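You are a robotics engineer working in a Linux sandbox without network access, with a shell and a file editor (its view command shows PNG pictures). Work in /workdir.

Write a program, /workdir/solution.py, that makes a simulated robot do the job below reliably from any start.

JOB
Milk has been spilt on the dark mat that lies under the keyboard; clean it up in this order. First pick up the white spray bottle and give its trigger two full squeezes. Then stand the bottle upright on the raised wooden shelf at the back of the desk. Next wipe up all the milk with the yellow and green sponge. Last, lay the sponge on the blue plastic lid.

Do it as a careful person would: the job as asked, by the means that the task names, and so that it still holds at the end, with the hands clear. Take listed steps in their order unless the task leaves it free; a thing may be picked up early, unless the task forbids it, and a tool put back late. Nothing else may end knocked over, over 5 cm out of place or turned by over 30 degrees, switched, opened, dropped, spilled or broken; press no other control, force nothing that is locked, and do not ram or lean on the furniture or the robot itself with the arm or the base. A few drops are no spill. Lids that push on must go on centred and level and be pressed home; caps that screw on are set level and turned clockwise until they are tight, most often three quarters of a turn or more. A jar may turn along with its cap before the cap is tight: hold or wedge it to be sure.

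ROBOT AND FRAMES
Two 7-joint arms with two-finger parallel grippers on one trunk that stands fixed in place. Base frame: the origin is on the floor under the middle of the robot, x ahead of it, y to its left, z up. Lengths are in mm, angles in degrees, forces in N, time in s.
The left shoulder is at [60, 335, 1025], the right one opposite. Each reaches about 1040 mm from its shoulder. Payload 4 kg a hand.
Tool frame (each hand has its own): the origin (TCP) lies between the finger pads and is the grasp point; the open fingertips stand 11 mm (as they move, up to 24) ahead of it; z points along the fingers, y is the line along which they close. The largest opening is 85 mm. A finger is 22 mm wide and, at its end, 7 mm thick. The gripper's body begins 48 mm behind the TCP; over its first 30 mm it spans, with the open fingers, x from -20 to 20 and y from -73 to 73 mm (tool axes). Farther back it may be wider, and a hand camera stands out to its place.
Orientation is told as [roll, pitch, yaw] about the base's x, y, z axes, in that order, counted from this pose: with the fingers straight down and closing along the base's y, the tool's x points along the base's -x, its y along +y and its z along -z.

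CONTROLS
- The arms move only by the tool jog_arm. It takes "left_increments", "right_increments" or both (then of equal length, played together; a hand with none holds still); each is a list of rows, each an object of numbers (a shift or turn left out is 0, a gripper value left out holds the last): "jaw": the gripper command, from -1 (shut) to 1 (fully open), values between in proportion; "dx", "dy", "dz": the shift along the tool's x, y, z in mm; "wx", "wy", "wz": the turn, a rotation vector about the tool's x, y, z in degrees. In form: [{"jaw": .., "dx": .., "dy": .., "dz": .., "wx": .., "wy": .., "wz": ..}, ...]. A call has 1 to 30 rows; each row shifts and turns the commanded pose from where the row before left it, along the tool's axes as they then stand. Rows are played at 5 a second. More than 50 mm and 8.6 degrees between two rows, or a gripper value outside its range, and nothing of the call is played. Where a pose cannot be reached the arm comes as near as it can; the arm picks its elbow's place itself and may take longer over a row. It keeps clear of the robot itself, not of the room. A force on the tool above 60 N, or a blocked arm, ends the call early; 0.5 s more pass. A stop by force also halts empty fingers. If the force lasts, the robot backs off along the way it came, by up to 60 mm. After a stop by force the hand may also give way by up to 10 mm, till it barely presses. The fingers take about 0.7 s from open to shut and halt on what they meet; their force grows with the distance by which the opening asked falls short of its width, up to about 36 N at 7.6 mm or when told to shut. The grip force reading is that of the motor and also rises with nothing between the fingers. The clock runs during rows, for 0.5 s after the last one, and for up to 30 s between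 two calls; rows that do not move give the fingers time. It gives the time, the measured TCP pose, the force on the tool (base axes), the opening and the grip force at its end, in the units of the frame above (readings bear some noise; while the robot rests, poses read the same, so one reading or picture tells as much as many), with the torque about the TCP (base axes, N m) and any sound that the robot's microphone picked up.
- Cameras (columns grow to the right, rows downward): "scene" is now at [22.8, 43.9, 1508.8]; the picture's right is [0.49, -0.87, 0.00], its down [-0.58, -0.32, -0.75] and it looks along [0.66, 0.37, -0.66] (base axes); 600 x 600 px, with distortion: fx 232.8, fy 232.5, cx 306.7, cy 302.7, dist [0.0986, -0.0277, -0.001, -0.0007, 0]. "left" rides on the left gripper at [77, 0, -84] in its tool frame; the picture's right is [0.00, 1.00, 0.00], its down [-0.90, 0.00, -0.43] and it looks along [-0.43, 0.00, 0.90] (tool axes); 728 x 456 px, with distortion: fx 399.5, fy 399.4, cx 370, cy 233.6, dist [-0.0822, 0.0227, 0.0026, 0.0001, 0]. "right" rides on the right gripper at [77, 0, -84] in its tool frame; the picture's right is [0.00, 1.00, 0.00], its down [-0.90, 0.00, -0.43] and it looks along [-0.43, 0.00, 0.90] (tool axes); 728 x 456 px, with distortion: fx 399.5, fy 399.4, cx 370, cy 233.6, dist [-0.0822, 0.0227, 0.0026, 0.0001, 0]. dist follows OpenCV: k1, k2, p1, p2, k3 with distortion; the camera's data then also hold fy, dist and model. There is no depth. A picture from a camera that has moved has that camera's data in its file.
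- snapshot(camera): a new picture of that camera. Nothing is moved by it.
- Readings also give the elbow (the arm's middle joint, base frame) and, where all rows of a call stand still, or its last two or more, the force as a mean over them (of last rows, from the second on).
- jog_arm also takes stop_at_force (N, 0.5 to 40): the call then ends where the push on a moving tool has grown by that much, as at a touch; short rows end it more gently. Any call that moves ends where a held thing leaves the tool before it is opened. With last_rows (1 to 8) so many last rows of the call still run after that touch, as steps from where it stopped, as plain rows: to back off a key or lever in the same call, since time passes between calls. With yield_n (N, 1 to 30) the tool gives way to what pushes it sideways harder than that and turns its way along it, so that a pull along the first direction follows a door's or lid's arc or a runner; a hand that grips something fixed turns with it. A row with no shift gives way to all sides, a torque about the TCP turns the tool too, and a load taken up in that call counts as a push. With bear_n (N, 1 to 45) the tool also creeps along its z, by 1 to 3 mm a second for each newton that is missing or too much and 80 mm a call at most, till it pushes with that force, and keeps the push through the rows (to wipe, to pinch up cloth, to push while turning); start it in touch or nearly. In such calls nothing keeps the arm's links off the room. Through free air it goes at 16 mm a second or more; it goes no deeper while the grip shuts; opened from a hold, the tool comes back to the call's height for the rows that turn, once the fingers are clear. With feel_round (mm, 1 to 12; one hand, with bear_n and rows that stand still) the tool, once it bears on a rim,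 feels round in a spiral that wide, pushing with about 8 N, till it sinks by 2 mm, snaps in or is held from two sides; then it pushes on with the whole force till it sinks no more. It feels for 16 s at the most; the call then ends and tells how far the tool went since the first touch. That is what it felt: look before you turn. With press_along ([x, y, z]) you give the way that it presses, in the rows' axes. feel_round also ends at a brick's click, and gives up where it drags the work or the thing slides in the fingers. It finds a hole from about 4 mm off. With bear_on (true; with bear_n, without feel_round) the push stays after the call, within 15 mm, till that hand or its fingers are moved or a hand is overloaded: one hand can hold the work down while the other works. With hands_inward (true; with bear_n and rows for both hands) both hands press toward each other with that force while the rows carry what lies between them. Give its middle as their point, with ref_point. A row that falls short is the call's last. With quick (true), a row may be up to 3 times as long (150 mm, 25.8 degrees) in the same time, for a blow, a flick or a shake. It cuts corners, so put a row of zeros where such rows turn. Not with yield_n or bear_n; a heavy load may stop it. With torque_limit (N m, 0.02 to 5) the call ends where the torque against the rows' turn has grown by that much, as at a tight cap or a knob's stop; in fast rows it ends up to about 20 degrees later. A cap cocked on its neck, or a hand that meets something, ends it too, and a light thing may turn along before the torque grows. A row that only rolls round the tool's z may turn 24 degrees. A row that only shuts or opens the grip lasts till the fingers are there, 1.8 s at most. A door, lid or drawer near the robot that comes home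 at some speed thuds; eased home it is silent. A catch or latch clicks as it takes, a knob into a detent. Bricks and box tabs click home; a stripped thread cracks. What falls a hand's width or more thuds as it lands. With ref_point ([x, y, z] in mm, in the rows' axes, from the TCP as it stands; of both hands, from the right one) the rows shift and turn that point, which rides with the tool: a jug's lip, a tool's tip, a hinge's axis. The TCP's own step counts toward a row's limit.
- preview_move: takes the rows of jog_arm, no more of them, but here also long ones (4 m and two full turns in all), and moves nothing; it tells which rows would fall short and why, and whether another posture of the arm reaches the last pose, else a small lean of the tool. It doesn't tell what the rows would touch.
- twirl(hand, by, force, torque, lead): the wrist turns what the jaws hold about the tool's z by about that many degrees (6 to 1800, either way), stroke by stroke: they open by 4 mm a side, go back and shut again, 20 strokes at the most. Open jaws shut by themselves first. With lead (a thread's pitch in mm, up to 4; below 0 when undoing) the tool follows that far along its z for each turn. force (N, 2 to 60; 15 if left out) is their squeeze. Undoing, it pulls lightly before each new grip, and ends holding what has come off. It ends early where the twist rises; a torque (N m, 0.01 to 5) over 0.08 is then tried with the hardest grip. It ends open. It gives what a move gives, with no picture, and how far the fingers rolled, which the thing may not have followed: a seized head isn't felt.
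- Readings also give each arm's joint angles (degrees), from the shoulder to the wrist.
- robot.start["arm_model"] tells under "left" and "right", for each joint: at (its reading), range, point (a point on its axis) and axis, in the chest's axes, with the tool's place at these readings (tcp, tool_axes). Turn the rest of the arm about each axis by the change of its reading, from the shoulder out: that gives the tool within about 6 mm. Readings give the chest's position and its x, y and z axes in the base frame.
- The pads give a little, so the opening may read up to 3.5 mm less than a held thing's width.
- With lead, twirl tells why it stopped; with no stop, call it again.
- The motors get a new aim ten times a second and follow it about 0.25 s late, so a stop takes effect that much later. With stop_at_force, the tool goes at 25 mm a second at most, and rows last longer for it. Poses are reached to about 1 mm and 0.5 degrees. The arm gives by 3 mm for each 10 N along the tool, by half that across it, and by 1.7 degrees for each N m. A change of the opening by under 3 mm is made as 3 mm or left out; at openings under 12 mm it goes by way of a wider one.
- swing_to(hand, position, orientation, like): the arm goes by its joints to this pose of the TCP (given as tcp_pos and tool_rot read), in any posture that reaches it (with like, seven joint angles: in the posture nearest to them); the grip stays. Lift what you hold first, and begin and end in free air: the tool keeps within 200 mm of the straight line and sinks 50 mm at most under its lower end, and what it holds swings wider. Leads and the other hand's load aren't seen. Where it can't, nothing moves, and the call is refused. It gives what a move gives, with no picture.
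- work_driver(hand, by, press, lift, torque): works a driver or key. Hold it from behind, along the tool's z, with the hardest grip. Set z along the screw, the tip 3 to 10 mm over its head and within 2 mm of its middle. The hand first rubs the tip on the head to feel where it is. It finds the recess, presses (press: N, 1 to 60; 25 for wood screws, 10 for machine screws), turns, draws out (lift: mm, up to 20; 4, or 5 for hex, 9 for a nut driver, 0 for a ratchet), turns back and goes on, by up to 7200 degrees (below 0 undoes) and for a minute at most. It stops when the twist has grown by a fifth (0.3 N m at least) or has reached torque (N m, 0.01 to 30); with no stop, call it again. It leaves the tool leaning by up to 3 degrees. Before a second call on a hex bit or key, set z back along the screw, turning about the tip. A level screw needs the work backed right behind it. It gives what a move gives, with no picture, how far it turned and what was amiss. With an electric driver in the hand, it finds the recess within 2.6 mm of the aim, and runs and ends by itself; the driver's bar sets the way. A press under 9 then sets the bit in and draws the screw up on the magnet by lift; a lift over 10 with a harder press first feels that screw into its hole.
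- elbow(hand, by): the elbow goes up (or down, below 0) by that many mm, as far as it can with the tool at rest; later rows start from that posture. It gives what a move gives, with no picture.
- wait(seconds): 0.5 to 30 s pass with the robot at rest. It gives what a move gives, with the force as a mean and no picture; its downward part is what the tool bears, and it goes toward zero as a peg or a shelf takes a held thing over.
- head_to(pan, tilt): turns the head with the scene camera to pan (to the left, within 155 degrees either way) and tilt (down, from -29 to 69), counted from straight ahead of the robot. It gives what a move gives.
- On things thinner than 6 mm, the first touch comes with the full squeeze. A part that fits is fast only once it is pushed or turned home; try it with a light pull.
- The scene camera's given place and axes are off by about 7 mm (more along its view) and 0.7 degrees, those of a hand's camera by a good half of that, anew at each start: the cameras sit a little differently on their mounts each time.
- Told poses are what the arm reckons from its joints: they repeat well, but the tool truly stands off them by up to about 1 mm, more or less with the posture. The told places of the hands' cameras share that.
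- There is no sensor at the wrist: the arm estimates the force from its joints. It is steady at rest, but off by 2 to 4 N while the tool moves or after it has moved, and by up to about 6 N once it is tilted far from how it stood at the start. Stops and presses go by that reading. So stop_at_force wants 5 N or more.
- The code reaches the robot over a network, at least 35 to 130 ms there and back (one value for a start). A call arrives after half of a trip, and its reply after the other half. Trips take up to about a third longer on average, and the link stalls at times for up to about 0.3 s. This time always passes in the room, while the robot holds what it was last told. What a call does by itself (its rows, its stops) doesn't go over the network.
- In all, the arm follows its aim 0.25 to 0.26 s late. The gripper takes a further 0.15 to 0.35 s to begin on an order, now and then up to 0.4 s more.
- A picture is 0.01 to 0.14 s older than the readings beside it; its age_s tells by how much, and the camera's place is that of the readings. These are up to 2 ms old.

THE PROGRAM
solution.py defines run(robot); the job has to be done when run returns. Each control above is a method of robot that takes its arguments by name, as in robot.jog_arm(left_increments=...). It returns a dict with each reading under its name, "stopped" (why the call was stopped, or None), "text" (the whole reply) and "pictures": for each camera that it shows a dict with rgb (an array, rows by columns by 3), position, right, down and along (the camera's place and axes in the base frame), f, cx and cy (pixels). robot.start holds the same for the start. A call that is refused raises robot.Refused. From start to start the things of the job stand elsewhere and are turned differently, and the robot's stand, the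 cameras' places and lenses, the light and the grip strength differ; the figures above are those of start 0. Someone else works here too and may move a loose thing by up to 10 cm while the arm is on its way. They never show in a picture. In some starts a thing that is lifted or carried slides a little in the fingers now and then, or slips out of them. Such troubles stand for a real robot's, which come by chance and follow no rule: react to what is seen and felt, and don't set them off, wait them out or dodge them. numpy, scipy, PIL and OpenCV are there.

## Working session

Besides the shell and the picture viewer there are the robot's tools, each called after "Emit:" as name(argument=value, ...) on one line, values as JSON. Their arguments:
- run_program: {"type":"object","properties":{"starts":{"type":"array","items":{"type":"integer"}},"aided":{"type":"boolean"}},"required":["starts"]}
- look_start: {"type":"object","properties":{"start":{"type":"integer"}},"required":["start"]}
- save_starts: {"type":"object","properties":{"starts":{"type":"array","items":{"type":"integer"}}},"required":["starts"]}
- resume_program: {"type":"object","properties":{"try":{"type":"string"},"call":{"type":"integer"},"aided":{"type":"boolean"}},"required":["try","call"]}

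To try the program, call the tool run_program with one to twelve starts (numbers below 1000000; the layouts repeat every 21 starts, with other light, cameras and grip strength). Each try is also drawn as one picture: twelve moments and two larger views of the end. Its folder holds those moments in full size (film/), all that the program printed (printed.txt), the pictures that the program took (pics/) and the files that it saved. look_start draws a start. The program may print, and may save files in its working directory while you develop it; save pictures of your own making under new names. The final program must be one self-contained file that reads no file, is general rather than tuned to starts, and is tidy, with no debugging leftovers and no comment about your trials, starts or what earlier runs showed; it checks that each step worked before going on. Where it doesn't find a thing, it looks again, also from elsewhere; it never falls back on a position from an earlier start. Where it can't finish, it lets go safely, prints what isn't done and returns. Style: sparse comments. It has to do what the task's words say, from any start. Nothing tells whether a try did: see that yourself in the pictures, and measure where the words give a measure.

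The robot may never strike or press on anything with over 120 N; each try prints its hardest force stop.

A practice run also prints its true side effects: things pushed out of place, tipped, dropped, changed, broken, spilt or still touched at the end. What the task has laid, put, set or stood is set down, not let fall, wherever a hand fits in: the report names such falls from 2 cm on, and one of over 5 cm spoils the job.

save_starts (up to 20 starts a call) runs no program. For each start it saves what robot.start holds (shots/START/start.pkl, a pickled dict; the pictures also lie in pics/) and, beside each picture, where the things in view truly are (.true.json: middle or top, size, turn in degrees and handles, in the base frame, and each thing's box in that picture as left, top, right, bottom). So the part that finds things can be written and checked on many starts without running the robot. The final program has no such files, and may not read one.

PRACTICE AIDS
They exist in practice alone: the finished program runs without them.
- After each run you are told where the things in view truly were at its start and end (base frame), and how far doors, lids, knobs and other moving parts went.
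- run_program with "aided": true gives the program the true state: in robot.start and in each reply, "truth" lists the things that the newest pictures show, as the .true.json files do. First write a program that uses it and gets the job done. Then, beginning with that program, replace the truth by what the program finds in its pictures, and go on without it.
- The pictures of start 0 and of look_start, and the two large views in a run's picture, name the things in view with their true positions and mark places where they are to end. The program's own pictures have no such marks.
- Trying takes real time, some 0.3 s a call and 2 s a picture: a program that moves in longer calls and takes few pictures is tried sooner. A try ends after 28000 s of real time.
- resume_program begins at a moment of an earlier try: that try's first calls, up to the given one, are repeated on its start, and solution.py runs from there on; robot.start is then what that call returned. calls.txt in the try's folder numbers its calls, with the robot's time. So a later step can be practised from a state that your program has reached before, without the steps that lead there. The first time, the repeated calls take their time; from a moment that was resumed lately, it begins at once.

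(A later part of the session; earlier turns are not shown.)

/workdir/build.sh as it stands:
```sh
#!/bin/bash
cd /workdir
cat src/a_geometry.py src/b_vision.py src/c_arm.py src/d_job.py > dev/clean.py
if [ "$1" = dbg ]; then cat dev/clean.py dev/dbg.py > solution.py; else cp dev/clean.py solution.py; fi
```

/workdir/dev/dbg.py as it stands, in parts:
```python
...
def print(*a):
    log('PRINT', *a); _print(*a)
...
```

```bash
cd /workdir; cat src/d_job.py
```

```text
# ---------------------------------------------------------------- the job

LIFT = 48
YAWS = range(0, 360, 20)

# tool and held: the tool's pose in the thing's frame when gripping and when carrying;
# wide and shut: the openings asked before and in the grip; widths: what a good grip reads.
Grasp = namedtuple('Grasp', 'cost tool held wide shut widths')


def head_grasp(heading, pitch):
    tool = backed(shift(z=255) @ aim(heading, pitch), 2)
    return Grasp(0.5 * max(0, 65 - pitch) + (4 if heading == 0 else 0), tool, tool, 85, 0, (21, 31))


def neck_grasp(offset):
    tool = backed(shift(z=192) @ aim(180 + offset, 15), 4)
    return Grasp(abs(offset) ** 2 / 300, tool, tool, 80 if abs(offset) <= 40 else 56, 0, (25, 35))


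def sponge_grasp(heading, pitch):
    return Grasp(0.3 * abs(pitch - 55), shift(z=31) @ aim(heading, pitch),
                 shift(z=40) @ aim(0, pitch), 76, 36, (33, 50))


HEAD_GRASPS = [head_grasp(heading, pitch) for heading in (180, 0) for pitch in (90, 75, 60, 50)]
NECK_GRASPS = [neck_grasp(offset) for offset in range(-80, 81, 20)]
BOTTLE_GRASPS = HEAD_GRASPS + NECK_GRASPS + [head_grasp(heading, 40) for heading in (180, 0)]
SPONGE_GRASPS = [sponge_grasp(heading, pitch) for heading in (0, 180) for pitch in (45, 55, 70, 85)]


def pinch_pose(side):
    """The second hand across trigger and collar, its camera below and clear of the first hand."""
    return shift(-15.5, 0, 205) @ aim(side, 5) @ turn('z', 180)


def level(pose, height):
    return shift(*pose[:2, 3], height) @ turn('z', heading_of(pose))


def strokes(points, heading, shrink):
    """Places of the sponge that rub it to and fro over the points, the middle lane first."""
    frame = shift(*points[:, :2].mean(0), DESK_Z) @ turn('z', heading)
    local = apply(np.linalg.inv(frame), points)
    (back, right), (front, left) = local.min(0)[:2], local.max(0)[:2]
    first, last = min(back + 20, 0), max(front - 20, 0)
    lanes = np.linspace(first, last, 1 + int(np.ceil((last - first) / 20)))
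    ends = right - 35 + shrink, left + 35 - shrink
    return [frame @ shift(min(lane, last - shrink), ends[i])
            for lane in sorted(lanes, key=abs) for i in (0, 1, 0)]


class Job:
    def __init__(self, robot):
        self.robot = robot
        self.readings = dict(robot.start)
        self.hands = [Hand(robot, name, self.readings) for name in ('left', 'right')]
        self.holder, self.helper = self.hands
        self.desk = None
        self.where = {}
        self.blocked = []
        self.puddles = []
        self.unwiped = None
        self.holding = None
        self.pinching = False
        self.squeezes = 0

    # ------------------------------------------------------------ the room

    def obstacles(self, hand, ignore=()):
        other = self.helper if hand is self.holder else self.holder
        blocks = TRUNK + other.arm.blocks(other.joints)
        if self.desk is None:
            return Obstacles(blocks + [block(shift(), (-2000, -2000, 0), (2000, 2000, 1030))])
        blocks += furniture(self.desk)
        if 'bottle' not in self.where:
            blocks.append(block(self.desk, (-250, -600, DESK_Z), (280, 170, 985)))
        sizes = {'bottle': ((-45, -15, 0), (40, 15, 260), 22),
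                 'sponge': ((-35, -20, 0), (35, 20, 40), 26),
                 'lid': ((-190, -135, 0), (190, 135, 44), 25)}
        blocks += [block(pose, *sizes[name]) for name, pose in self.where.items()
                   if name not in ignore and not (self.holding and self.holding[0].name == name)]
        return Obstacles(blocks)

    def support_height(self, pose):
        """The height of what lies under this place, or None off the furniture."""
        x, y, _ = apply(np.linalg.inv(self.desk), pose[:3, 3])
        if (np.abs(apply(np.linalg.inv(self.where['lid']), pose[:3, 3])[:2]) < (200, 145)).all():
            return LID_Z
        if 280 < x < 550 and -460 < y < 250 and pose[2, 3] > SHELF_Z - 50:
            return SHELF_Z
        return DESK_Z if -290 < x < 400 and -800 < y < 180 else None

    def in_reach(self, hand, point, spread):
        """Headings about the line from the hand's shoulder to a point, each with its offset."""
        line = bearing(hand.arm.shoulder, point)
        return [(line + offset, abs(offset)) for offset in range(-spread, spread + 1, 15)]

    # ------------------------------------------------------------ planning

    def plans(self, hand, options, ignore, onward):
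        """Rank the ways into the first pose of each route, by how well the rest then goes."""
        arm, around, past = hand.arm, self.obstacles(hand), self.obstacles(hand, ignore)
        ranked = []
        for cost, route, grasp in sorted(options, key=lambda option: option[0]):
            if not arm.reaches(route) or (len(ranked) > 20 and 55 - cost < ranked[0][0]):
                continue
            top = raised(route[0], 90) if len(arm.postures(raised(route[0], 90))) > 4 else route[0]
            entries = arm.postures(top)
            direct, swung = hand.rehearse(route[:1], around), arm.follow(entries, top, route[:1], around)
            merit = np.r_[direct[1], swung[1]]
            effort = np.r_[gap(hand.pose, route[0])[0] / 100,
                           8 + np.abs(entries - hand.joints).sum(1) / 40]
            good = np.flatnonzero(np.isfinite(merit))
            q, later = arm.follow(np.vstack([direct[0], swung[0]])[good], route[0], route[1:], past)
            merit = np.minimum(merit[good], later)
            if onward and np.isfinite(merit).any():
                merit = self.outlook(arm, q, merit, route[-1], past, *onward(grasp, route[-1]))
            ranked += [(value - cost - effort[i], entries[i - 1] if i else None, route, grasp)
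                       for i, value in zip(good, merit) if np.isfinite(value)]
            ranked.sort(key=lambda plan: -plan[0])
        return ranked

    @staticmethod
    def outlook(arm, q, merit, start, obstacles, load, options):
        """Each posture's merit once the best of the routes that may follow is counted in."""
        good, best, found = np.isfinite(merit), np.full(len(q), -np.inf), 0
        options = [option for option in options if arm.reaches(option[1], 5)]
        for cost, route, _ in sorted(options, key=lambda option: option[0])[:30]:
            later = arm.follow(q[good], start, route, obstacles, load, given=True)[1]
            best[good] = np.maximum(best[good], np.minimum(merit[good], later) - cost)
            found += np.isfinite(later).any()
            if found == 3:
                break
        return best

    def travel(self, hand, options, ignore=(), onward=None):
        """Take an empty hand to the start of the best (cost, route, tag); returns the tag."""
        for _ in range(4):
            ranked, around = self.plans(hand, options, ignore, onward), self.obstacles(hand)
            if not ranked:
                return None
            clear = (plan for plan in ranked if plan[1] is None or hand.can_swing(plan[1], around))
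            for _, entry, route, tag in itertools.islice(clear, 3):
                if entry is None or (hand.can_swing(entry, around) and hand.swing(entry)):
                    hand.glide(route[:1])
                    return tag
            self.rise(hand)
        return None

    def rise(self, hand):
        obstacles = self.obstacles(hand, ('sponge', 'lid'))
        for back, up in ((0, 150), (80, 120), (0, 80), (80, 40), (80, 0)):
            route = [raised(backed(hand.pose, back), up)]
            if np.isfinite(hand.rehearse(route, obstacles)[1][0]):
                return hand.glide(route)

    def park(self, hand):
        """Take the hand up and aside; returns whether it is there."""
        side = np.sign(hand.arm.shoulder[1])
        options = [(0, [shift(x, side * y, 1170) @ aim(heading, 90)], True)
                   for x, y in ((380, 420), (300, 560)) for heading in (180, 90, -90, 0)]
        aside = any(gap(hand.pose, route[0])[0] < 20 for _, route, _ in options)
        return aside or self.travel(hand, options)

    def best_carry(self, load, options, ignore=()):
        """The best (cost, route, tag) for the loaded hand, as (route, tag)."""
        hand, obstacles, found = self.holder, self.obstacles(self.holder, ignore), []
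        for cost, route, tag in sorted(options, key=lambda option: option[0]):
            merit = hand.rehearse(route, obstacles, load)[1][0] if hand.arm.reaches(route) else -np.inf
            if np.isfinite(merit):
                found.append((merit - cost, route, tag))
                if len(found) == 12:
                    break
        if not found:
            raise NoRoute(f'no way to carry the {self.holding[0].name} there')
        return max(found, key=lambda option: option[0])[1:]

    @staticmethod
    def load(thing, grasp):
        return moved(np.linalg.inv(grasp.held), LOADS[thing.name])

    def placings(self, thing, spots):
        """Routes that carry a thing level to each (cost, spot), lower it and let it go."""
        spots = [(cost + 50 * sum(gap(spot, other)[0] < 100 for other in self.blocked), spot)
                 for cost, spot in spots]

        def onward(grasp, start):
            here, options = start @ np.linalg.inv(grasp.held), []
            for cost, spot in spots:
                route = over(start, raised(spot, LIFT) @ grasp.held) + [spot @ grasp.held]
                if self.holder.arm.reaches([backed(route[-1], 100)], 10):
                    distance, swing = gap(here, spot)
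                    options.append((cost + distance / 40 + swing / 12, route, spot))
            return self.load(thing, grasp), options
        return onward

    # ------------------------------------------------------------ looking

    def scene_view(self, pan, tilt):
        self.readings.update(self.robot.head_to(pan=float(pan), tilt=float(tilt)))
        self.readings.update(self.robot.wait(seconds=0.5))
        view = View(self.robot.snapshot(camera='scene')['pictures']['scene'])
        seen = None if self.desk is None else fit_desk([view], self.desk)
        if seen is not None and np.less(gap(seen, self.desk), (70, 4)).all():
            view.correct(self.desk @ np.linalg.inv(seen))
        return view

    def views_of(self, point):
        """Pictures of a place from one side after another."""
        hand, point = self.holder, point + (0, 0, 110)
        for side, distance in ((0, 540), (-45, 480), (45, 480)):
            stand = shift(0.3 * distance - 77, 0, 84 - 0.95 * distance)
            options = [(offset / 4 + pitch, [shift(*point) @ aim(heading + side, pitch) @ stand], True)
                       for heading, offset in self.in_reach(hand, point, 45) for pitch in (30, 40, 55)]
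            if self.travel(hand, options):
                yield hand.view()
            if side == 0:
                yield self.scene_view(bearing((0, 0), point), 45)

    def spot(self, views, thing):
        pose = search(views, thing, lambda pose, height: self.support_height(pose) == height,
                      self.where.get(thing.name))
        if pose is None:
            return False
        if thing is SPONGE:
            pose = level(pose, self.support_height(pose) or DESK_Z)
            if abs(wrap(heading_of(pose) - heading_of(self.where.get('sponge', pose)))) > 90:
                pose = pose @ turn('z', 180)
        self.where[thing.name] = pose
        return True

    def locate(self, thing):
        """Find the thing from where the hand is or, failing that, from elsewhere."""
        if self.spot([self.holder.view()], thing):
            return
        self.rise(self.holder)
        places = [apply(self.desk, (x, -290, DESK_Z)) for x in (0, -150, 150)]
        if thing.name in self.where:
            places.insert(0, self.where[thing.name][:3, 3])
        if not any(self.spot([view], thing) for place in places for view in self.views_of(place)):
            raise Trouble(f'the {thing.name} is not seen standing anywhere')

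    def find_desk(self):
        def lookouts():
            pictures = self.readings['pictures']
            yield [View(pictures['scene'])] + [hand.view(pictures[hand.name]) for hand in self.hands]
            for hand in self.hands:
                self.park(hand)
            for pan in (0, 45, -45, 90, -90):
                yield [self.scene_view(pan, 50)] + [hand.view() for hand in self.hands]

        for views in lookouts():
            lid = search(views, LID, lambda pose, height: height == DESK_Z)
            self.desk = None if lid is None else fit_desk(views, lid)
            if self.desk is not None:
                self.where['lid'] = lid
                return views
        raise Trouble('the desk with its shelf and the lid is nowhere to be seen')

    def mat_map(self, view):
        for thing in (BOTTLE, SPONGE):
            if thing.name in self.where:
                for points, _ in thing.parts:
                    middle = points.mean(0)
                    view.hide(apply(self.where[thing.name], points + 8 * np.sign(points - middle)))
        return MatMap(view, self.desk)

    def find_milk(self):
        for place in ((-50, -500), (-230, -620), (100, -600)):
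            for view in self.views_of(apply(self.desk, (*place, DESK_Z))):
                puddles = self.mat_map(view).puddles()
                if puddles:
                    self.puddles = puddles
                    return
        raise Trouble('no milk is to be seen on the mat')

    def survey(self):
        views = self.find_desk()
        shelf = apply(self.desk, (410, -110, SHELF_Z))
        self.holder, self.helper = sorted(
            self.hands, key=lambda hand: np.linalg.norm(hand.arm.shoulder - shelf))
        for thing in (BOTTLE, SPONGE):
            self.spot(views, thing)
        self.park(self.helper)
        view = next(self.views_of(apply(self.desk, (20, -330, DESK_Z))))
        for thing in (BOTTLE, SPONGE):
            if not self.spot([view], thing) and thing.name not in self.where:
                self.locate(thing)
        self.puddles = self.mat_map(view).puddles()
        if not self.puddles:
            self.find_milk()

    # ------------------------------------------------------------ taking and leaving

    def still_held(self):
        """Whether anything is between the fingers; their force dips for a moment when a load slides."""
        hand, grasp = self.holder, self.holding[1]
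        for looks_left in (2, 1, 0):
            if hand.width > grasp.shut + 10 or (hand.width > 10 and hand.grip > 2.5):
                return True
            if looks_left:
                self.readings.update(self.robot.wait(seconds=0.7))
        return False

    def carry(self, route, step=20):
        """Move the load along a route, making sure of it after each leg."""
        thing, grasp = self.holding
        for pose in route:
            self.holder.glide([pose], step, 5)
            self.where[thing.name] = pose @ np.linalg.inv(grasp.held)
< truncated lines 312-362 >
...ouched = hand.feel(raised(tool, -12), 5, 2.5)
            height = hand.pose[2, 3] - tool[2, 3]
            again = touched and abs(height - last) < 1.5
            if not self.still_held():
                raise Trouble(f'the {thing.name} is not in the hand')
            if (height < 4 and (touched or thing is SPONGE)) or (again and height < leeway):
                return
            if again:
                break
            last = height
        self.blocked.append(spot)
        raise Trouble(f'the {thing.name} finds no rest there')

    def release(self):
        """Open the fingers, draw back and see where the thing is."""
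        hand, (thing, grasp) = self.holder, self.holding
        hand.jaw(grasp.wide)
        self.holding = None
        obstacles = self.obstacles(hand, (thing.name, 'lid', 'sponge'))
        for back, up in ((130, 0), (100, 0), (70, 30), (0, 100)):
            route = [raised(backed(hand.pose, back), up)]
            if np.isfinite(hand.rehearse(route, obstacles)[1][0]):
                hand.glide(route, 25)
                break
        self.locate(thing)

    def place(self, spots):
        """Set the load down on the best of the (cost, spot), let go and look at it."""
        hand, (thing, grasp) = self.holder, self.holding
        load, options = self.placings(thing, spots)(grasp, hand.pose)
        route, spot = self.best_carry(load, options, ('lid',) if thing is SPONGE else ())
        self.carry(route[:-1])
        self.touch_down(route[-1])
        self.where[thing.name] = spot
        self.release()

    def free_spots(self, thing):
        """Places on the bare desk, turned so that the thing is easy to take again."""
        arm, obstacles = self.holder.arm, self.obstacles(self.holder, (thing.name,))
        grasps = NECK_GRASPS if thing is BOTTLE else SPONGE_GRASPS[1:2]
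        spots = []
        for x, y, yaw in itertools.product(range(-170, 146, 45), range(-350, -214, 45), YAWS):
            spot = self.desk @ shift(x, y, DESK_Z) @ turn('z', yaw)
            balls = moved(spot, LOADS[thing.name]).balls
            costs = []
            for grasp in grasps:
                tool = spot @ grasp.tool
                askew = abs(wrap(bearing((0, 0), tool[:2, 2]) - bearing(arm.shoulder, spot[:3, 3])))
                if askew < 65 and arm.reaches([backed(tool, 130), tool], 45):
                    costs.append(grasp.cost + askew / 10)
            if costs and obstacles.clearance(balls[:, :3], balls[:, 3]) > 12:
                spots.append((min(costs), spot))
        return spots

    def take(self, thing, grasps, onward):
        """Pick the thing up, first moving it to a handier place if need be."""
        for moves_left in (2, 1, 0):
            if self.pick(thing, grasps, onward):
                return
            spots = [(cost, spot) for cost, spot in self.free_spots(thing)
                     if np.greater(gap(spot, self.where[thing.name]), (60, 30)).any()]
            others = BOTTLE_GRASPS if thing is BOTTLE else SPONGE_GRASPS
            if not moves_left or not self.pick(thing, others, self.placings(thing, spots)):
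                break
            self.place(spots)
        name, before = self.holder.name, self.where[thing.name]
        self.locate(thing)
        if gap(before, self.where[thing.name])[0] < 15:
            self.park(self.holder)
            self.holder, self.helper = self.helper, self.holder
        raise Trouble(f'the {name} hand has no way to take the {thing.name}')

    def lower(self):
        """Take the load straight down; returns whether it has come to rest or left the hand."""
        hand, last = self.holder, np.inf
        for _ in range(12):
            touched = hand.feel(raised(hand.pose, -40), 7, 2)
            if not self.still_held() or (touched and abs(hand.pose[2, 3] - last) < 2):
                return True
            last = hand.pose[2, 3]
        return False

    def let_go(self):
        """Free both hands without dropping anything."""
        if self.pinching:
            self.withdraw_helper()
        if self.holding and self.still_held():
            try:
                self.place(self.free_spots(self.holding[0]))
            except Trouble:
                if not (self.holding and self.lower()):
                    raise
        if self.holding:
            thing, grasp = self.holding
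            pose = self.holder.pose @ np.linalg.inv(grasp.held)
            self.where[thing.name] = level(pose, self.support_height(pose) or DESK_Z)
            self.release()

    # ------------------------------------------------------------ the bottle

    def stations(self):
        """Where the second hand can work the lifted bottle's trigger, as (cost, pose, side).

        Poses that aim the nozzle at the milk come cheapest.
        """
        arm, milk = self.helper.arm, self.puddles[0].mean(0)
        obstacles = Obstacles(TRUNK + furniture(self.desk))
        found = []
        for x, y, side in itertools.product(range(-170, 131, 60), (-340, -290, -240, -90, -20), (90, -90)):
            height = self.support_height(self.desk @ shift(x, y))
            point, kept = apply(self.desk, (x, y, height + LIFT)), 0
            for miss in sorted(range(-120, 121, 20), key=abs):
                station = shift(*point) @ turn('z', bearing(milk, point) + miss)
                pinch = station @ pinch_pose(side)
                if kept < 3 and arm.reaches([backed(pinch, 130), pinch], 25):
                    start = backed(pinch, 130)
                    merit = arm.follow(arm.postures(start), start, [pinch], obstacles)[1]
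                    if len(merit) and merit.max() > 35:
                        kept += 1
                        cost = 0.3 * (abs(miss) + max(0, abs(miss) - 30)) + 20 * (height == LID_Z)
                        found.append((cost + 0.5 * (62 - merit.max()), station, side))
        return found

    def withdraw_helper(self):
        hand = self.helper
        hand.jaw(76)
        if not self.still_held():
            # A bottle that has slipped may hang on these fingers: let it down first.
            hand.feel(raised(hand.pose, -LIFT), 20)
        hand.glide([backed(hand.pose, 130)], 25)
        self.pinching = False

    def squeeze(self, pinch, side):
        """One full stroke; the hand shifts as it shuts so that the rear finger stays on the collar."""
        hand, toward_tail = self.helper, np.sign(pinch_pose(side)[0, 1])
        poses = [pinch @ shift(y=toward_tail * 1.8 * k) for k in range(5)]
        openings = [65, 61, 57, 53, 49]
        hand.jaw(openings[0])
        clicks = hand.clicks
        hand.play(poses[1:], openings[1:])
        hand.play([poses[-1]] * 6, [38] * 6)
        full = 44 < hand.width < 57 and (hand.clicks > clicks or (hand.width < 50 and hand.grip > 14))
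        self.squeezes += full
        hand.play(poses[-2::-1], openings[-2::-1])
        hand.play([pinch] * 6, [76] * 6)
        if not full:
            raise Trouble('the trigger did not go all the way')

    def spray(self):
        if self.squeezes == 2:
            return
        stations, holder, helper = self.stations(), self.holder, self.helper

        def to_station(grasp, start):
            options = []
            for cost, station, side in stations:
                distance, swing = gap(start, station @ grasp.held)
                options.append((cost + distance / 40 + swing / 12, over(start, station @ grasp.held),
                                (station, side)))
            return self.load(BOTTLE, grasp), options

        self.take(BOTTLE, HEAD_GRASPS, to_station)
        grasp = self.holding[1]
        for _ in range(4):
            route, (station, side) = self.best_carry(*to_station(grasp, holder.pose))
            self.carry(route)
            pinch = station @ pinch_pose(side)
            if self.travel(helper, [(0, [backed(pinch, 130), pinch], True)]):
                break
            stations = [other for other in stations if other[1] is not station]
        else:
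            raise Trouble('the second hand cannot get to the trigger')
        helper.jaw(76)
        for distance in (130, 60):
            helper.glide([backed(station @ pinch_pose(side), distance)], 25)
            self.pinching = True
            expected = holder.pose @ np.linalg.inv(grasp.held)
            station = hanging_pose(helper.view(), expected)
            if station is None or not self.still_held():
                raise Trouble('the bottle is not in the hand')
            self.holding = BOTTLE, grasp._replace(held=np.linalg.inv(station) @ holder.pose)
            if station[2, 3] < expected[2, 3] - 12 or gap(station, expected)[1] > 10:
                raise Trouble('the bottle has slid in the fingers')
        pinch = station @ pinch_pose(side)
        helper.glide([pinch], 12)
        while self.squeezes < 2:
            if not self.still_held():
                raise Trouble('the bottle is not in the hand')
            self.squeeze(pinch, side)
        self.withdraw_helper()
        station = hanging_pose(helper.view(), station)
        if station is not None:
            self.holding = BOTTLE, grasp._replace(held=np.linalg.inv(station) @ holder.pose)
        self.park(helper)
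        self.place(self.free_spots(BOTTLE))

    def is_shelved(self):
        pose = self.where['bottle']
        return abs(pose[2, 3] - SHELF_Z) < 5 and pose[2, 2] > 0.99

    def shelve(self):
        self.park(self.helper)
        places = [shift(x, y, SHELF_Z) @ turn('z', yaw)
                  for x, y, yaw in itertools.product((410, 385, 360), range(-270, 51, 80), YAWS)]
        spots = [(np.hypot((place[0, 3] - 410) * 1.5, place[1, 3] + 110) / 12, self.desk @ place)
                 for place in places if apply(place, BOTTLE.parts[0][0])[:, 0].min() > 320]
        if not self.is_shelved():
            self.take(BOTTLE, NECK_GRASPS, self.placings(BOTTLE, spots))
            self.place(spots)
        if not self.is_shelved():
            raise Trouble('the bottle does not stand on the shelf')

    # ------------------------------------------------------------ the sponge

    def wipings(self, points):
        """Routes that look at these points, come down beside them, wipe them and rise again."""
        def onward(grasp, start):
            options, middle = [], points.mean(0)
            for (heading, offset), shrink in itertools.product(
                    self.in_reach(self.holder, middle, 150), (0, 12, 24)):
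                rub = [place @ grasp.held for place in strokes(points, heading, shrink)]
                lookout = shift(*middle - rub[0][:3, 3]) @ rub[0] @ shift(-28, 0, -205)
                route = [lookout, raised(rub[0], 30), *rub, raised(rub[-1], LIFT)]
                options.append((offset / 10 + shrink + gap(start, lookout)[1] / 12, route, rub))
            return self.load(SPONGE, grasp), options
        return onward

    def rub(self, points):
        hand = self.holder
        route, rub = self.best_carry(*self.wipings(points)(self.holding[1], hand.pose))
        self.carry(route[:2], 30)
        self.touch_down(rub[0])
        depth = hand.pose[2, 3] - rub[0][2, 3] - 3
        for _ in range(2):
            hand.glide([raised(pose, depth) for pose in rub], 14, tolerance=20)
        self.carry(route[-1:], 15)

    def wipe(self):
        hand = self.holder
        if self.unwiped is None and not self.holding:
            self.find_milk()
        while self.puddles:
            onward = self.wipings(self.puddles[0])
            if not self.holding:
                self.take(SPONGE, SPONGE_GRASPS, onward)
            lookout = self.best_carry(*onward(self.holding[1], hand.pose))[0][0]
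            self.carry([lookout], 30)
            if self.unwiped is None:
                self.unwiped = self.mat_map(hand.view())
                self.puddles[0] = next((points for points in self.unwiped.puddles() if np.linalg.norm(
                    points.mean(0) - self.puddles[0].mean(0)) < 25), self.puddles[0])
            self.rub(self.puddles[0])
            for tries_left in (3, 2, 1, 0):
                self.carry([lookout], 30)
                patches = self.mat_map(hand.view()).leftovers(self.unwiped, self.puddles[0])
                if not patches or not tries_left:
                    break
                for points in patches[:3]:
                    with contextlib.suppress(NoRoute):
                        self.rub(points)
            if patches:
                print('A pale mark stays on the mat however often it is wiped.')
            self.puddles, self.unwiped = self.puddles[1:], None

    def lay_sponge(self):
        def spots():
            return [(np.hypot(x, y) / 3, self.where['lid'] @ shift(x, y, LID_Z - DESK_Z) @ turn('z', yaw))
                    for x, y, yaw in itertools.product(range(-105, 106, 35), range(-70, 71, 35), YAWS)]

        def on_lid():
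            sponge = apply(np.linalg.inv(self.where['lid']), self.where['sponge'][:3, 3])
            return not self.holding and (np.abs(sponge[:2]) < (145, 95)).all()

        self.find_lid()
        if not on_lid():
            if not self.holding:
                self.take(SPONGE, SPONGE_GRASPS, self.placings(SPONGE, spots()))
            self.place(spots())
            self.find_lid()
        if not on_lid():
            raise Trouble('the sponge does not lie on the lid')

    def find_lid(self):
        """Follow the lid if it has been moved."""
        known = self.where['lid']
        views = [self.holder.view(), self.scene_view(bearing((0, 0), known[:3, 3]), 50)]
        lid = search(views, LID, lambda pose, height: height == DESK_Z and gap(pose, known)[0] < 250, known)
        if lid is not None and gap(lid, known)[0] < 150:
            if match(views, LID, lid) > 1.05 * match(views, LID, known):
                self.where['lid'] = lid

    def finish(self):
        if not all([self.park(hand) for hand in self.hands]):
            raise Trouble('an arm has no way to go aside')


def run(robot):
    """Do the steps in their order; after trouble, free the hands and take the step up again."""
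    job = Job(robot)
    steps = [(job.survey, 'finding the things'),
             (job.spray, 'squeezing the trigger twice'),
             (job.shelve, 'standing the bottle on the shelf'),
             (job.wipe, 'wiping up the milk'),
             (job.lay_sponge, 'laying the sponge on the lid'),
             (job.finish, 'taking the hands away')]
    for index, (step, name) in enumerate(steps):
        for attempt in range(8):
            try:
                if attempt:
                    job.let_go()
                step()
                break
            except (Trouble, robot.Refused) as trouble:
                print(f'Trouble while {name}: {trouble}.')
        else:
            with contextlib.suppress(Trouble, robot.Refused):
                job.let_go()
            print('Not done: ' + '; '.join(name for _, name in steps[index:]) + '.')
            return
```

```bash
cd /workdir; sed -n 305,366p src/d_job.py; sed -n 84,104p runs/018_start2020/calls.txt | cut -c1-220; cat runs/018_start2020/printed.txt
```

```text
    def carry(self, route, step=20):
        """Move the load along a route, making sure of it after each leg."""
        thing, grasp = self.holding
        for pose in route:
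            self.holder.glide([pose], step, 5)
            self.where[thing.name] = pose @ np.linalg.inv(grasp.held)
            if not self.still_held():
                raise Trouble(f'the {thing.name} is not in the hand')

    def approach(self, thing, grasp):
        """Close in on the thing, looking on the way; False if it is not where it was."""
        hand, lookout = self.holder, self.holder.pose
        hand.jaw(grasp.wide)
        for distance in (60, 35):
            before = self.where[thing.name]
            if not self.spot([hand.view()], thing) or np.greater(
                    gap(before, self.where[thing.name]), (15, 12)).any():
                hand.glide([lookout], 25)
                self.locate(thing)
                return False
            hand.glide([backed(self.where[thing.name] @ grasp.tool, distance)], 20)
        return True

    def pick(self, thing, grasps, onward):
        """Lift the thing in a grasp that suits what follows; False if there is no such grasp."""
        hand, ignore = self.holder, (thing.name, 'lid') if thing is SPONGE else (thing.name,)
        for _ in range(5):
            tools = [(grasp, self.where[thing.name] @ grasp.tool) for grasp in grasps]
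            grasp = self.travel(hand, [(grasp.cost, [backed(tool, 130), tool, raised(tool, LIFT)], grasp)
                                       for grasp, tool in tools], ignore, onward)
            if grasp is None:
                return False
            if self.approach(thing, grasp):
                break
            grasps = [other._replace(cost=other.cost + 8 * (other is grasp)) for other in grasps]
        else:
            raise Trouble(f'the {thing.name} is never where it was seen')
        tool = self.where[thing.name] @ grasp.tool
        hand.feel(tool, 12, 5)
        self.holding = thing, grasp
        arrived = gap(hand.pose, tool)[0] < 10
        if arrived:
            hand.jaw(grasp.shut)
        if not (arrived and self.still_held() and grasp.widths[0] < hand.width < grasp.widths[1]):
            self.release()
            raise Trouble(f'the fingers missed the {thing.name}')
        self.carry([raised(tool, LIFT)], 12)
        return True

    def touch_down(self, tool):
        """Lower the load until it rests: at this pose of the tool, or higher if it has slid."""
        hand, (thing, grasp), last = self.holder, self.holding, np.inf
        spot = tool @ np.linalg.inv(grasp.held)
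        # Only on the shelf is nothing loose that a high touch could be on.
        leeway = 40 if spot[2, 3] > SHELF_Z - 1 else 20
        for _ in range(5):
            touched = hand.feel(raised(tool, -12), 5, 2.5)
            height = hand.pose[2, 3] - tool[2, 3]
            again = touched and abs(height - last) < 1.5
            if not self.still_held():
                raise Trouble(f'the {thing.name} is not in the hand')
84 158.9 s jog_arm
85 159.9 s wait
86 160.0 s snapshot
87 161.7 s jog_arm
88 162.8 s wait
89 162.9 s snapshot
90 164.2 s jog_arm
91 166.5 s jog_arm
92 169.6 s jog_arm
93 171.9 s jog_arm
94 173.7 s jog_arm
95 174.8 s wait
96 174.9 s snapshot
97 177.2 s jog_arm
98 178.3 s wait
99 178.4 s snapshot
100 182.2 s jog_arm
101 184.8 s jog_arm
102 185.9 s wait
103 186.1 s snapshot
104 187.7 s jog_arm
Trouble while wiping up the milk: the fingers missed the sponge.
```

```bash
cd /workdir; cat src/c_arm.py
```

```text
# ---------------------------------------------------------------- obstacles

def block(frame, low, high, pad=0.0):
    """A box between two corners in a frame, grown all round by pad."""
    low, high = np.array(low, float), np.array(high, float)
    return frame @ shift(*(low + high) / 2), (high - low) / 2, pad


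def rod(start, end, radius):
    line = end - start
    frame = shift(*start) @ turn('yz', [np.degrees(np.arctan2(np.hypot(*line[:2]), line[2])),
                                        bearing(start, end)])
    return block(frame, (0, 0, 0), (0, 0, np.linalg.norm(line)), radius)


def furniture(desk):
    keyboard = desk @ shift(-76, -600) @ turn('z', -45)
    monitor = desk @ shift(260, -700) @ turn('z', -45)
    return [
        block(desk, (-1200, -1500, 0), (600, 600, DESK_Z)),
        block(desk, (275, -467, DESK_Z), (560, 255, SHELF_Z)),
        block(desk, (275, -470, SHELF_Z), (560, -440, 1010)),
        block(desk, (275, 228, SHELF_Z), (560, 258, 1010)),
        block(desk, (535, -467, SHELF_Z), (560, 255, 1010)),
        block(desk, (590, -1500, 0), (700, 1000, 2500)),
        block(desk, (250, -730, DESK_Z), (600, -470, 1030)),
        rod(apply(desk, (23, 50, 821)), apply(desk, (-4, 450, 832)), 30),
        block(keyboard, (0, -480, DESK_Z), (220, 0, 740)),
        block(monitor, (-40, -640, DESK_Z), (200, 40, 1200)),
    ]


TRUNK = [
    block(shift(), (-100, -470, 0), (167, 470, 740)),
    rod(np.array([60, 335, 745.]), np.array([60, 335, 1025.]), 55),
    rod(np.array([60, -335, 745.]), np.array([60, -335, 1025.]), 55),
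    rod(np.array([-40, 0, 745.]), np.array([-40, 0, 1500.]), 60),
    rod(np.array([0, 0, 1450.]), np.array([0, 0, 1550.]), 100),
]

# Balls as (x, y, z, radius): a hand in its tool frame, and the loads in their own frames.
HAND_BALLS = np.array([(0, 46, 0, 12), (0, -46, 0, 12), (0, 52, -58, 24), (0, -52, -58, 24),
                       (77, 0, -96, 32), (0, 0, -90, 44), (0, 0, -165, 66), (0, 0, -240, 52)], float)

Load = namedtuple('Load', 'balls kg')
NO_LOAD = Load(np.zeros((0, 4)), 0)
LOADS = {
    'bottle': Load(np.array([(24, 0, 48, 32), (-24, 0, 48, 32), (20, 0, 100, 33), (-20, 0, 100, 33),
                             (0, 0, 160, 28), (18, 0, 245, 30), (-35, 0, 240, 30)], float), 0.82),
    'sponge': Load(np.array([(x, y, 27, 12) for x in (-38, 0, 38) for y in (-22, 0, 22)], float), 0),
}

# The most that the shoulder holds up without sagging, in N m.
SHOULDER_TORQUE = 33.4


def moved(pose, load):
    return Load(np.column_stack([apply(pose, load.balls[:, :3]), load.balls[:, 3]]), load.kg)


class Obstacles:
    def __init__(self, blocks):
        frames, halves, self.pads = map(np.array, zip(*blocks))
        self.axes = np.hstack(list(frames[:, :3, :3]))
        self.offsets = np.einsum('mj,mji->mi', frames[:, :3, 3], frames[:, :3, :3]).ravel()
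        self.halves = halves.ravel()

    def clearance(self, centres, radii):
        beyond = np.maximum(np.abs(centres @ self.axes - self.offsets) - self.halves, 0) ** 2
        distances = np.sqrt(beyond[..., 0::3] + beyond[..., 1::3] + beyond[..., 2::3]) - self.pads
        return (distances.min(-1) - radii).min(-1)


# ---------------------------------------------------------------- arms

class Arm:
    """Kinematics of one arm, for many postures at once."""

    def __init__(self, model, chest):
        self.reference = np.array(model['at'], float)
        self.low, self.high = np.array(model['range'], float).T
        self.points = apply(chest, model['point'])
        axes = np.array(model['axis'], float) @ chest[:3, :3].T
        self.axes = axes / np.linalg.norm(axes, axis=1)[:, None]
        self.skews = np.array([np.cross(np.eye(3), axis) for axis in self.axes])
        self.tool = shift(*model['tcp'])
        self.tool[:3, :3] = np.array(model['tool_axes']).T
        self.tool = chest @ self.tool
        tool, joints, axes = (part[0] for part in self.forward(np.zeros((1, 7))))
        self.shoulder, self.upright = joints[1], tool[:3, :3]
        self.upper, self.fore, self.hand = np.diff([*joints[[1, 3, 5], 2], tool[2, 3]])
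        self.signs = np.round(axes[:, 1] + axes[:, 2])

    def forward(self, q):
        """Tool poses, and a point on each joint's axis with its direction."""
        angles = np.radians(q - self.reference)[..., None, None]
        turns = np.eye(3) + np.sin(angles) * self.skews + (1 - np.cos(angles)) * (self.skews @ self.skews)
        steps = np.tile(np.eye(4), (len(q), 7, 1, 1))
        steps[..., :3, :3] = turns
        steps[..., :3, 3] = self.points - np.einsum('njab,jb->nja', turns, self.points)
        for i in range(1, 7):
            steps[:, i] = steps[:, i - 1] @ steps[:, i]
        joints = np.einsum('njab,jb->nja', steps[..., :3, :3], self.points) + steps[..., :3, 3]
        return steps[:, 6] @ self.tool, joints, np.einsum('njab,jb->nja', steps[..., :3, :3], self.axes)

    def stretch(self, pose):
        return np.linalg.norm(pose[:3, 3] - self.hand * pose[:3, 2] - self.shoulder)

    def reaches(self, route, spare=0):
        return all(255 + spare < self.stretch(pose) < self.upper + self.fore - 12 - spare for pose in route)

    def postures(self, pose):
        """Joint angles for a tool pose, with the elbow at places all round its upper arc."""
        if not self.reaches([pose]):
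            return np.zeros((0, 7))
        wrist = pose[:3, 3] - self.hand * pose[:3, 2] - self.shoulder
        length = np.linalg.norm(wrist)
        line = wrist / length
        side = np.cross(line, (0, 0, 1))
        side /= np.linalg.norm(side)
        along = (self.upper ** 2 - self.fore ** 2 + length ** 2) / (2 * length)
        swivel, lean, bend = cuboid(np.radians(np.arange(-90, 91, 15)), (1, -1), (1, -1)).T
        elbow = along * line + np.sqrt(self.upper ** 2 - along ** 2) * (
            np.outer(np.cos(swivel), np.cross(side, line)) + np.outer(np.sin(swivel), side))

        def polar(direction, sign):
            return np.column_stack([np.arctan2(sign * direction[:, 1], sign * direction[:, 0]),
                                    sign * np.arccos(np.clip(direction[:, 2], -1, 1))])

        first = polar(elbow / self.upper, lean)
        frame = Rotation.from_euler('ZY', first)
        second = polar(frame.inv().apply(wrist - elbow) / self.fore, 1)
        frame = frame * Rotation.from_euler('ZY', second)
        rest = frame.inv().as_matrix() @ pose[:3, :3] @ self.upright.T
        roll = np.arctan2(bend * rest[:, 2, 1], -bend * rest[:, 2, 0])
        q = np.degrees(np.column_stack([first, second, polar(rest[:, :, 2], bend), roll])) * self.signs
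        return q[self.room(q) > 3]

    def room(self, q):
        return np.minimum(q - self.low, self.high - q).min(1)

    def strength(self, q, load):
        """The torque that the shoulder has to spare under the weight of arm and load."""
        tool, joints, axes = self.forward(q)
        levers = np.stack([joints[:, 3], joints[:, 5], tool[:, :3, 3]], 1) - joints[:, 1:2]
        moment = 9.81e-3 * np.array([1.98, 1.9, 1.03 + load.kg]) @ levers
        return SHOULDER_TORQUE - np.abs(np.cross(moment, axes[:, 1])[:, 2])

    def clearance(self, q, obstacles, load=NO_LOAD):
        tool, joints, _ = self.forward(q)
        balls = np.vstack([HAND_BALLS, load.balls])
        hand = np.einsum('nab,kb->nka', tool[:, :3, :3], balls[:, :3]) + tool[:, None, :3, 3]
        shoulder, elbow, wrist = joints[:, 1:2], joints[:, 3:4], joints[:, 5:6]
        upper = shoulder + np.array([0.45, 0.65, 0.85, 1])[:, None] * (elbow - shoulder)
        fore = elbow + np.array([0.25, 0.5, 0.75, 1])[:, None] * (wrist - elbow)
        radii = np.r_[np.full(4, 70), np.full(4, 62), balls[:, 3]]
        own = np.linalg.norm(hand[:, :, None] - upper[:, None], axis=-1).min(2) - balls[:, 3] - 65
        return np.minimum(obstacles.clearance(np.hstack([upper, fore, hand]), radii), own.min(1))

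    def margins(self, q, obstacles, load):
        """What is left to the joints' ends, to the obstacles, of strength and to a straight wrist."""
        return np.column_stack([self.room(q), self.clearance(q, obstacles, load),
                                self.strength(q, load), np.abs(q[:, 5])])

    def follow(self, q, start, route, obstacles, load=NO_LOAD, given=False):
        """Play straight moves from each posture, as the controller would.

        Returns the end postures and their merit, which is -inf where the route fails.
        A given posture may be a tight one already, but must not get any tighter.
        """
        q = np.array(q, float).reshape(-1, 7)
        floors = np.tile([2.0, 0.0, 0.0], (len(q), 1))
        if given:
            floors = np.minimum(floors, self.margins(q, obstacles, load)[:, :3] - (1, 2, 0.4))
        slack = np.tile([30.0, 15.0, 2.5, 20.0], (len(q), 1))
        alive = np.arange(len(q) if self.reaches(route) else 0)
        for pose in subdivide(start, route, 45, 10):
            if not len(alive):
                break
            now = q[alive]
            for _ in range(3):
                tool, joints, axes = self.forward(now)
                error = np.hstack([(pose[:3, 3] - tool[:, :3, 3]) / 300,
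                                   np.cross(tool[:, :3, :3], pose[:3, :3], axis=-2).sum(2) / 2])
                jacobian = np.concatenate([np.cross(axes, tool[:, None, :3, 3] - joints) / 300, axes], 2)
                gram = jacobian.transpose(0, 2, 1) @ jacobian + 1e-3 * np.eye(6)
                now = now + np.degrees(jacobian @ np.linalg.solve(gram, error[..., None]))[..., 0]
            q[alive] = now
            slack[alive] = np.minimum(slack[alive], self.margins(now, obstacles, load))
            alive = alive[(slack[alive, :3] > floors[alive]).all(1) & (np.abs(error).max(1) < 0.015)]
        merit = np.full(len(q), -np.inf)
        merit[alive] = slack[alive] @ (1, 1.5, 4, 0.5) - 10
        return q, merit

    def blocks(self, q):
        tool, joints, _ = (part[0] for part in self.forward(np.array([q])))
        return ([rod(joints[1], joints[3], 65), rod(joints[3], joints[5], 58)]
                + [block(tool, ball[:3], ball[:3], ball[3]) for ball in HAND_BALLS])


class Hand:
    """One arm with its gripper and camera."""

    def __init__(self, robot, name, readings):
        self.robot, self.name, self.readings = robot, name, readings
        chest = shift(*readings['chest position'])
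        self.arm = Arm(readings['arm_model'][name], chest)
        self.camera_error = mounting_error(View(readings['pictures'][name]), self.pose)
        self.clicks = 0

    @property
    def pose(self):
        return (shift(*self.readings[self.name + '_tcp_pos'])
                @ turn('xyz', self.readings[self.name + '_tool_rot']) @ FINGERS_DOWN)

    @property
    def joints(self):
        return np.array(self.readings[self.name + '_joint angles'], float)

    @property
    def width(self):
        return self.readings[self.name + '_grip_width']

    @property
    def grip(self):
        return self.readings[self.name + '_grip_force']

    def view(self, picture=None):
        if picture is None:
            self.readings.update(self.robot.wait(seconds=0.5))
            picture = self.robot.snapshot(camera=self.name)['pictures'][self.name]
        view = View(picture, self.pose[:3, :3] @ self.camera_error)
        for side in (1, -1):
            pad = side * (self.width / 2 + np.array([0.5, 12]))
            view.hide(apply(self.pose, cuboid((-11, 12), pad, (-30, 24 - 0.13 * self.width))))
            view.hide(apply(self.pose, cuboid((-15, 20), (pad[1] - side * 8, side * 75), (-55, -15))))
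        return view

    def play(self, poses, openings=None, **options):
        """One row to each pose; returns why the call was stopped, if it was."""
        rows, last = [], self.pose
        for index, pose in enumerate(poses):
            step = np.r_[(np.linalg.inv(last) @ pose)[:3, 3], rotation_vector(last, pose)]
            rows.append(dict(zip(('dx', 'dy', 'dz', 'wx', 'wy', 'wz'), step.tolist())))
            if openings is not None:
                rows[-1]['jaw'] = float(np.clip(openings[index] / 42.5 - 1, -1, 1))
            last = pose
        reply = self.robot.jog_arm(**{self.name + '_increments': rows}, **options)
        self.readings.update(reply)
        self.clicks += 'click' in reply['text']
        return reply['stopped']

    def jaw(self, opening):
        self.play([self.pose] * 6, [opening] * 6)

    def glide(self, route, step=40, angle=7, tolerance=9):
        poses = subdivide(self.pose, route, step, angle)
        for first in range(0, len(poses), 30):
            stopped = self.play(poses[first:first + 30])
            distance, swing = gap(self.pose, poses[first:first + 30][-1])
            if stopped or distance > tolerance or swing > tolerance / 2:
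                raise Trouble(f'the {self.name} arm did not get there: {stopped or "it fell short"}')

    def feel(self, pose, force, step=3):
        """Move toward a pose until something pushes back; returns whether it did."""
        return bool(self.play(subdivide(self.pose, [pose], step, 3)[:30], stop_at_force=force))

    def rehearse(self, route, obstacles, load=NO_LOAD):
        return self.arm.follow(self.joints, self.pose, route, obstacles, load, given=True)

    def can_swing(self, goal, obstacles):
        count = 3 + int(np.abs(goal - self.joints).max() / 4)
        clear = self.arm.clearance(np.linspace(self.joints, goal, count), obstacles)
        return clear.min() > min(20, clear[0] - 2, clear[-1] - 2)

    def swing(self, goal):
        """Go straight in joint space, in pieces short enough to keep to that line."""
        start = self.joints
        count = int(np.ceil(np.abs(goal - start).max() / 45))
        for q in np.linspace(start, goal, count + 1)[1:]:
            pose = self.arm.forward(q[None])[0][0]
            angles = Rotation.from_matrix((pose @ FINGERS_DOWN)[:3, :3]).as_euler('xyz', degrees=True)
            try:
                reply = self.robot.swing_to(hand=self.name, position=pose[:3, 3].tolist(),
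                                            orientation=angles.tolist(), like=q.tolist())
            except self.robot.Refused:
                return False
            self.readings.update(reply)
            if reply['stopped']:
                raise Trouble(f'the {self.name} arm was stopped: {reply["stopped"]}')
        return True
```

```bash
cd /workdir; cat > solution.py <<'EOF'
def run(robot):
    print(robot.start['text'][:1500])
    for cam in ('left', 'right'):
        robot.snapshot(camera=cam)
EOF
```

```text
(no output)
```

Emit:
resume_program(try="018_start2020", call=92, aided=true)

```text
start 2020: the program ran to its end; ended at 170 s after 2 calls; force stops 0; side effects: sponge is still touched; sponge was laid on the spill, not wiped over it; picture: runs/021_start2020/film.png
truly, at the start (base frame, mm): spray bottle middle [579.0, 220.0, 840.0], turned 132.0 degrees; spray bottle trigger middle [603.0, 193.0, 930.0], turned to -0.0 degrees (shut 0.0, open 20.0); desk shelf top [848.0, 651.0, 915.0], turned -45.0 degrees; sponge middle [749.0, 262.0, 721.0]; box lid middle [474.0, 446.0, 717.0], turned 45.0 degrees
truly, at the end (base frame, mm): spray bottle middle [826.0, 654.0, 1050.0], turned -163.0 degrees; sponge middle [751.0, 260.0, 721.0]; box lid middle [474.0, 446.0, 717.0], turned 45.0 degrees; loudspeaker volume knob middle [1061.0, 296.0, 825.0], turned to 0.0 degrees (shut 0.0, open 270.0); control key middle [888.0, -58.0, 726.0], slid to -0.0 (shut 0.0, open 4.0); shift key middle [907.0, -64.0, 727.0], slid to -0.0 (shut 0.0, open 4.0); caps lock key middle [926.0, -57.0, 728.0], slid to -0.0 (shut 0.0, open 4.0); tab key middle [945.0, -53.0, 729.0], slid to -0.0 (shut 0.0, open 4.0); function key middle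 [890.0, -84.0, 726.0], slid to -0.0 (shut 0.0, open 4.0); alt key middle [892.0, -108.0, 726.0], slid to -0.0 (shut 0.0, open 4.0); foam mat middle [1145.0, 309.0, 707.0], turned -54.0 degrees; volume control dial middle [1160.0, 131.0, 737.0], turned to 120.0 degrees (shut 0.0, open 240.0); volume control middle [1160.0, 131.0, 718.0], turned -70.0 degrees; concrete block middle [1178.0, 311.0, 754.0], turned -58.0 degrees; desk pad middle [938.0, -207.0, 696.0], turned -45.0 degrees
truly, parts that move: spray bottle trigger turns from 0 (shut) to 20 (open) degrees: -0 at the start, -0 to 20 on the way, -0 at the end; space key slides from 0 (shut) to 4 (open) mm: -0 at the start, -0 to -0 on the way, -0 at the end; alt key slides from 0 (shut) to 4 (open) mm: -0 at the start, -0 to -0 on the way, -0 at the end; function key slides from 0 (shut) to 4 (open) mm: -0 at the start, -0 to -0 on the way, -0 at the end; letter b key slides from 0 (shut) to 4 (open) mm: -0 at the start, -0 to -0 on the way, -0 at the end; second alt key slides from 0 (shut) to 4 (open) mm: -0 at the start, -0 to -0 on the way, -0 at the end; letter v key slides from 0 (shut) to 4 (open) mm: -0 at the start, -0 to -0 on the way, -0 at the end; letter n key slides from 0 (shut) to 4 (open) mm: -0 at the start, -0 to -0 on the way, -0 at the end
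time: 169.6
left_tcp_pos: [752.9, 260.8, 740.6]
left_tool_rot: [-0.1, 20.1, 158.8]
left_ft_force: [-1.3, 0.6, 5.7]
left_mean force: [-1.1, 0.6, 3.15]
left_ft_torque: [0.06, 0.11, 0.17]
left_grip_width: 30.0
left_grip_force: 13.4
left_joint angles: [-2.9, 59.9, -11.6, 72.7, 6.9, 29.0, 14.4]
left_elbow: [422.1, 354.0, 1237.0]
right_tcp_pos: [379.9, -419.9, 1170.0]
right_tool_rot: [0.0, 0.0, -90.4]
right_ft_force: [2.0, -0.6, 1.5]
right_mean force: [1.75, -0.62, 1.57]
right_ft_torque: [0.11, 0.21, -0.09]
right_grip_width: 76.8
right_grip_force: 0.0
right_joint angles: [56.2, 4.1, 79.2, 82.7, -4.0, 96.5, 112.2]
right_elbow: [89.1, -305.9, 1444.0]
left joints allow a turn about the tool's z of: [200.0, -230.0]
chest position: [-0.0, -0.1, 1024.9]
chest axes: [[1.0, 0.0, 0.0002], [0.0, 1.0, 0.0], [-0.0002, 0.0, 1.0]]
head pan, tilt: [30.8, 49.1]
```

```bash
cd /workdir; ./build.sh; ls runs/021_start2020/pics | tail; grep -h "jaw" runs/016_start100*/log.txt | head -5; head -30 runs/016_start1000/log.txt | cut -c1-200
```

```text
120_left.json
120_left.png
121_right.json
121_right.png
[12 30s]    jog_a l 6  jaw56 [685.8 404.8 932. ] F [ 0.5 -0.2  2.5] w 56.4 g 0.2   |q [-15  50  23 113  61 -80 -26]
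[20 40s]    jog_a l 6  jaw0 [798.6 344.6 899.1] F [ 0.9 -2.5  4.3] w 29.9 g 36.0   |q [ -6  57  18  98  48 -66 -31]
[26 57s]    jog_a l 6  jaw56 [785.8 324.7 901.4] F [0.6 0.3 0.3] w 56.1 g 0.1   |q [  44   66   40   83 -107  -38   40]
[31 68s]    jog_a l 6  jaw85 [ 731.8  363.2 1073.8] F [-0.2 -2.6  1.5] w 84.7 g 0.1   |q [-19  39 -11  54 -18  70  57]
[39 78s]    jog_a l 6  jaw0 [783.2 314.5 962.3] F [-2.2 -2.4  2.2] w 24.1 g 35.2   |q [-13  48 -11  57 -17  56  55]
[0 0s] survey
[0 0s] desk [472.  443.4   0. ] h45 up0 lid [475.2 448.1 705. ] h45 up0 cam [array([ 6.2, -2.5, -1.5]), array([ 5. ,  1.8, -4.2])]
[0 0s] spot bottle [800.4 342.  705. ] h81 up0 
[0 0s] spot sponge [611.8 309.4 705. ] h48 up0 
[0 0s] park right
[1 5s]    swing r    [ 452.2 -208.9 1189.1] F [-0.8  0.4  0.1] w 85.3 g 0.1   |q [ 17  14   1  64  -1 102 118]
[2 7s]    swing r    [ 380.4 -414.1 1169.4] F [-0.1 -0.2 -0.1] w 85.3 g 0.1   |q [-10   2   5  81   0  96 105]
[3 8s]    jog_a r 1   [ 380.2 -419.4 1170.8] F [-0.5  0.8 -0.6] w 85.3 g 0.1   |q [-11   3   6  81   0  96 106]
[4 13s]    jog_a l 24   [ 408.6  108.2 1103.3] F [ 0.8 -1.3  1.5] w 85.3 g 0.1   |q [  79   10    8  116   63   74 -122]
[6 14s]    snap left trigger None
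[6 14s] spot bottle [800.4 344.5 705. ] h72 up0 
[6 14s] spot sponge [611.6 307.7 705. ] h48 up0 
[6 14s] puddles [(2696, array([785.9,  34. , 706. ]))]
[6 14s] spray
[6 14s] pick bottle
[6 14s] pick bottle
[7 18s]    swing l    [ 525.5  103.  1007.8] F [-0.2 -1.5  0.7] w 85.3 g 0.1   |q [  57   17   13  114   63   37 -101]
[8 21s]    swing l    [627.9 149.7 958.6] F [-0.7 -1.7  0.9] w 85.3 g 0.0   |q [ 34  24  17 114  66   0 -82]
[9 24s]    swing l    [693.6 251.5 963.6] F [ 0.3 -1.   2.3] w 85.3 g 0.1   |q [  8  31  17 112  65 -35 -57]
[10 26s]    swing l    [ 689.6  400.4 1017.8] F [ 1.8 -1.1  2.4] w 85.3 g 0.0   |q [-13  38  24 111  67 -73 -38]
[11 28s]    jog_a l 3   [686.1 404.6 932.4] F [1.1 0.  2.8] w 85.3 g 0.0   |q [-15  50  23 113  61 -80 -26]
[12 30s]    jog_a l 6  jaw56 [685.8 404.8 932. ] F [ 0.5 -0.2  2.5] w 56.4 g 0.2   |q [-15  50  23 113  61 -80 -26]
[14 31s]    snap left trigger None
[14 31s] spot bottle [802.9 342.  705. ] h73 up0 
[15 33s]    jog_a l 4   [748.6 369.5 913.2] F [-1.1  0.3  3.3] w 56.4 g 0.1   |q [ -9  54  20 105  53 -73 -29]
[17 34s]    snap left trigger None
[17 34s] spot bottle [802.7 343.  705. ] h75 up0 
[18 36s]    jog_a l 2   [768.5 358.1 906.7] F [ 0.5 -1.   3.9] w 56.4 g 0.1   |q [ -7  55  19 103  50 -70 -29]
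[19 38s]    jog_a l 7 {'stop_at_force': 12}  [799.1 344.9 897.5] F [1.1 0.9 2.7] w 56.4 g 0.1   |q [ -6  57  18  98  48 -66 -31]
[20 40s]    jog_a l 6  jaw0 [798.6 344.6 899.1] F [ 0.9 -2.5  4.3] w 29.9 g 36.0   |q [ -6  57  18  98  48 -66 -31]
```

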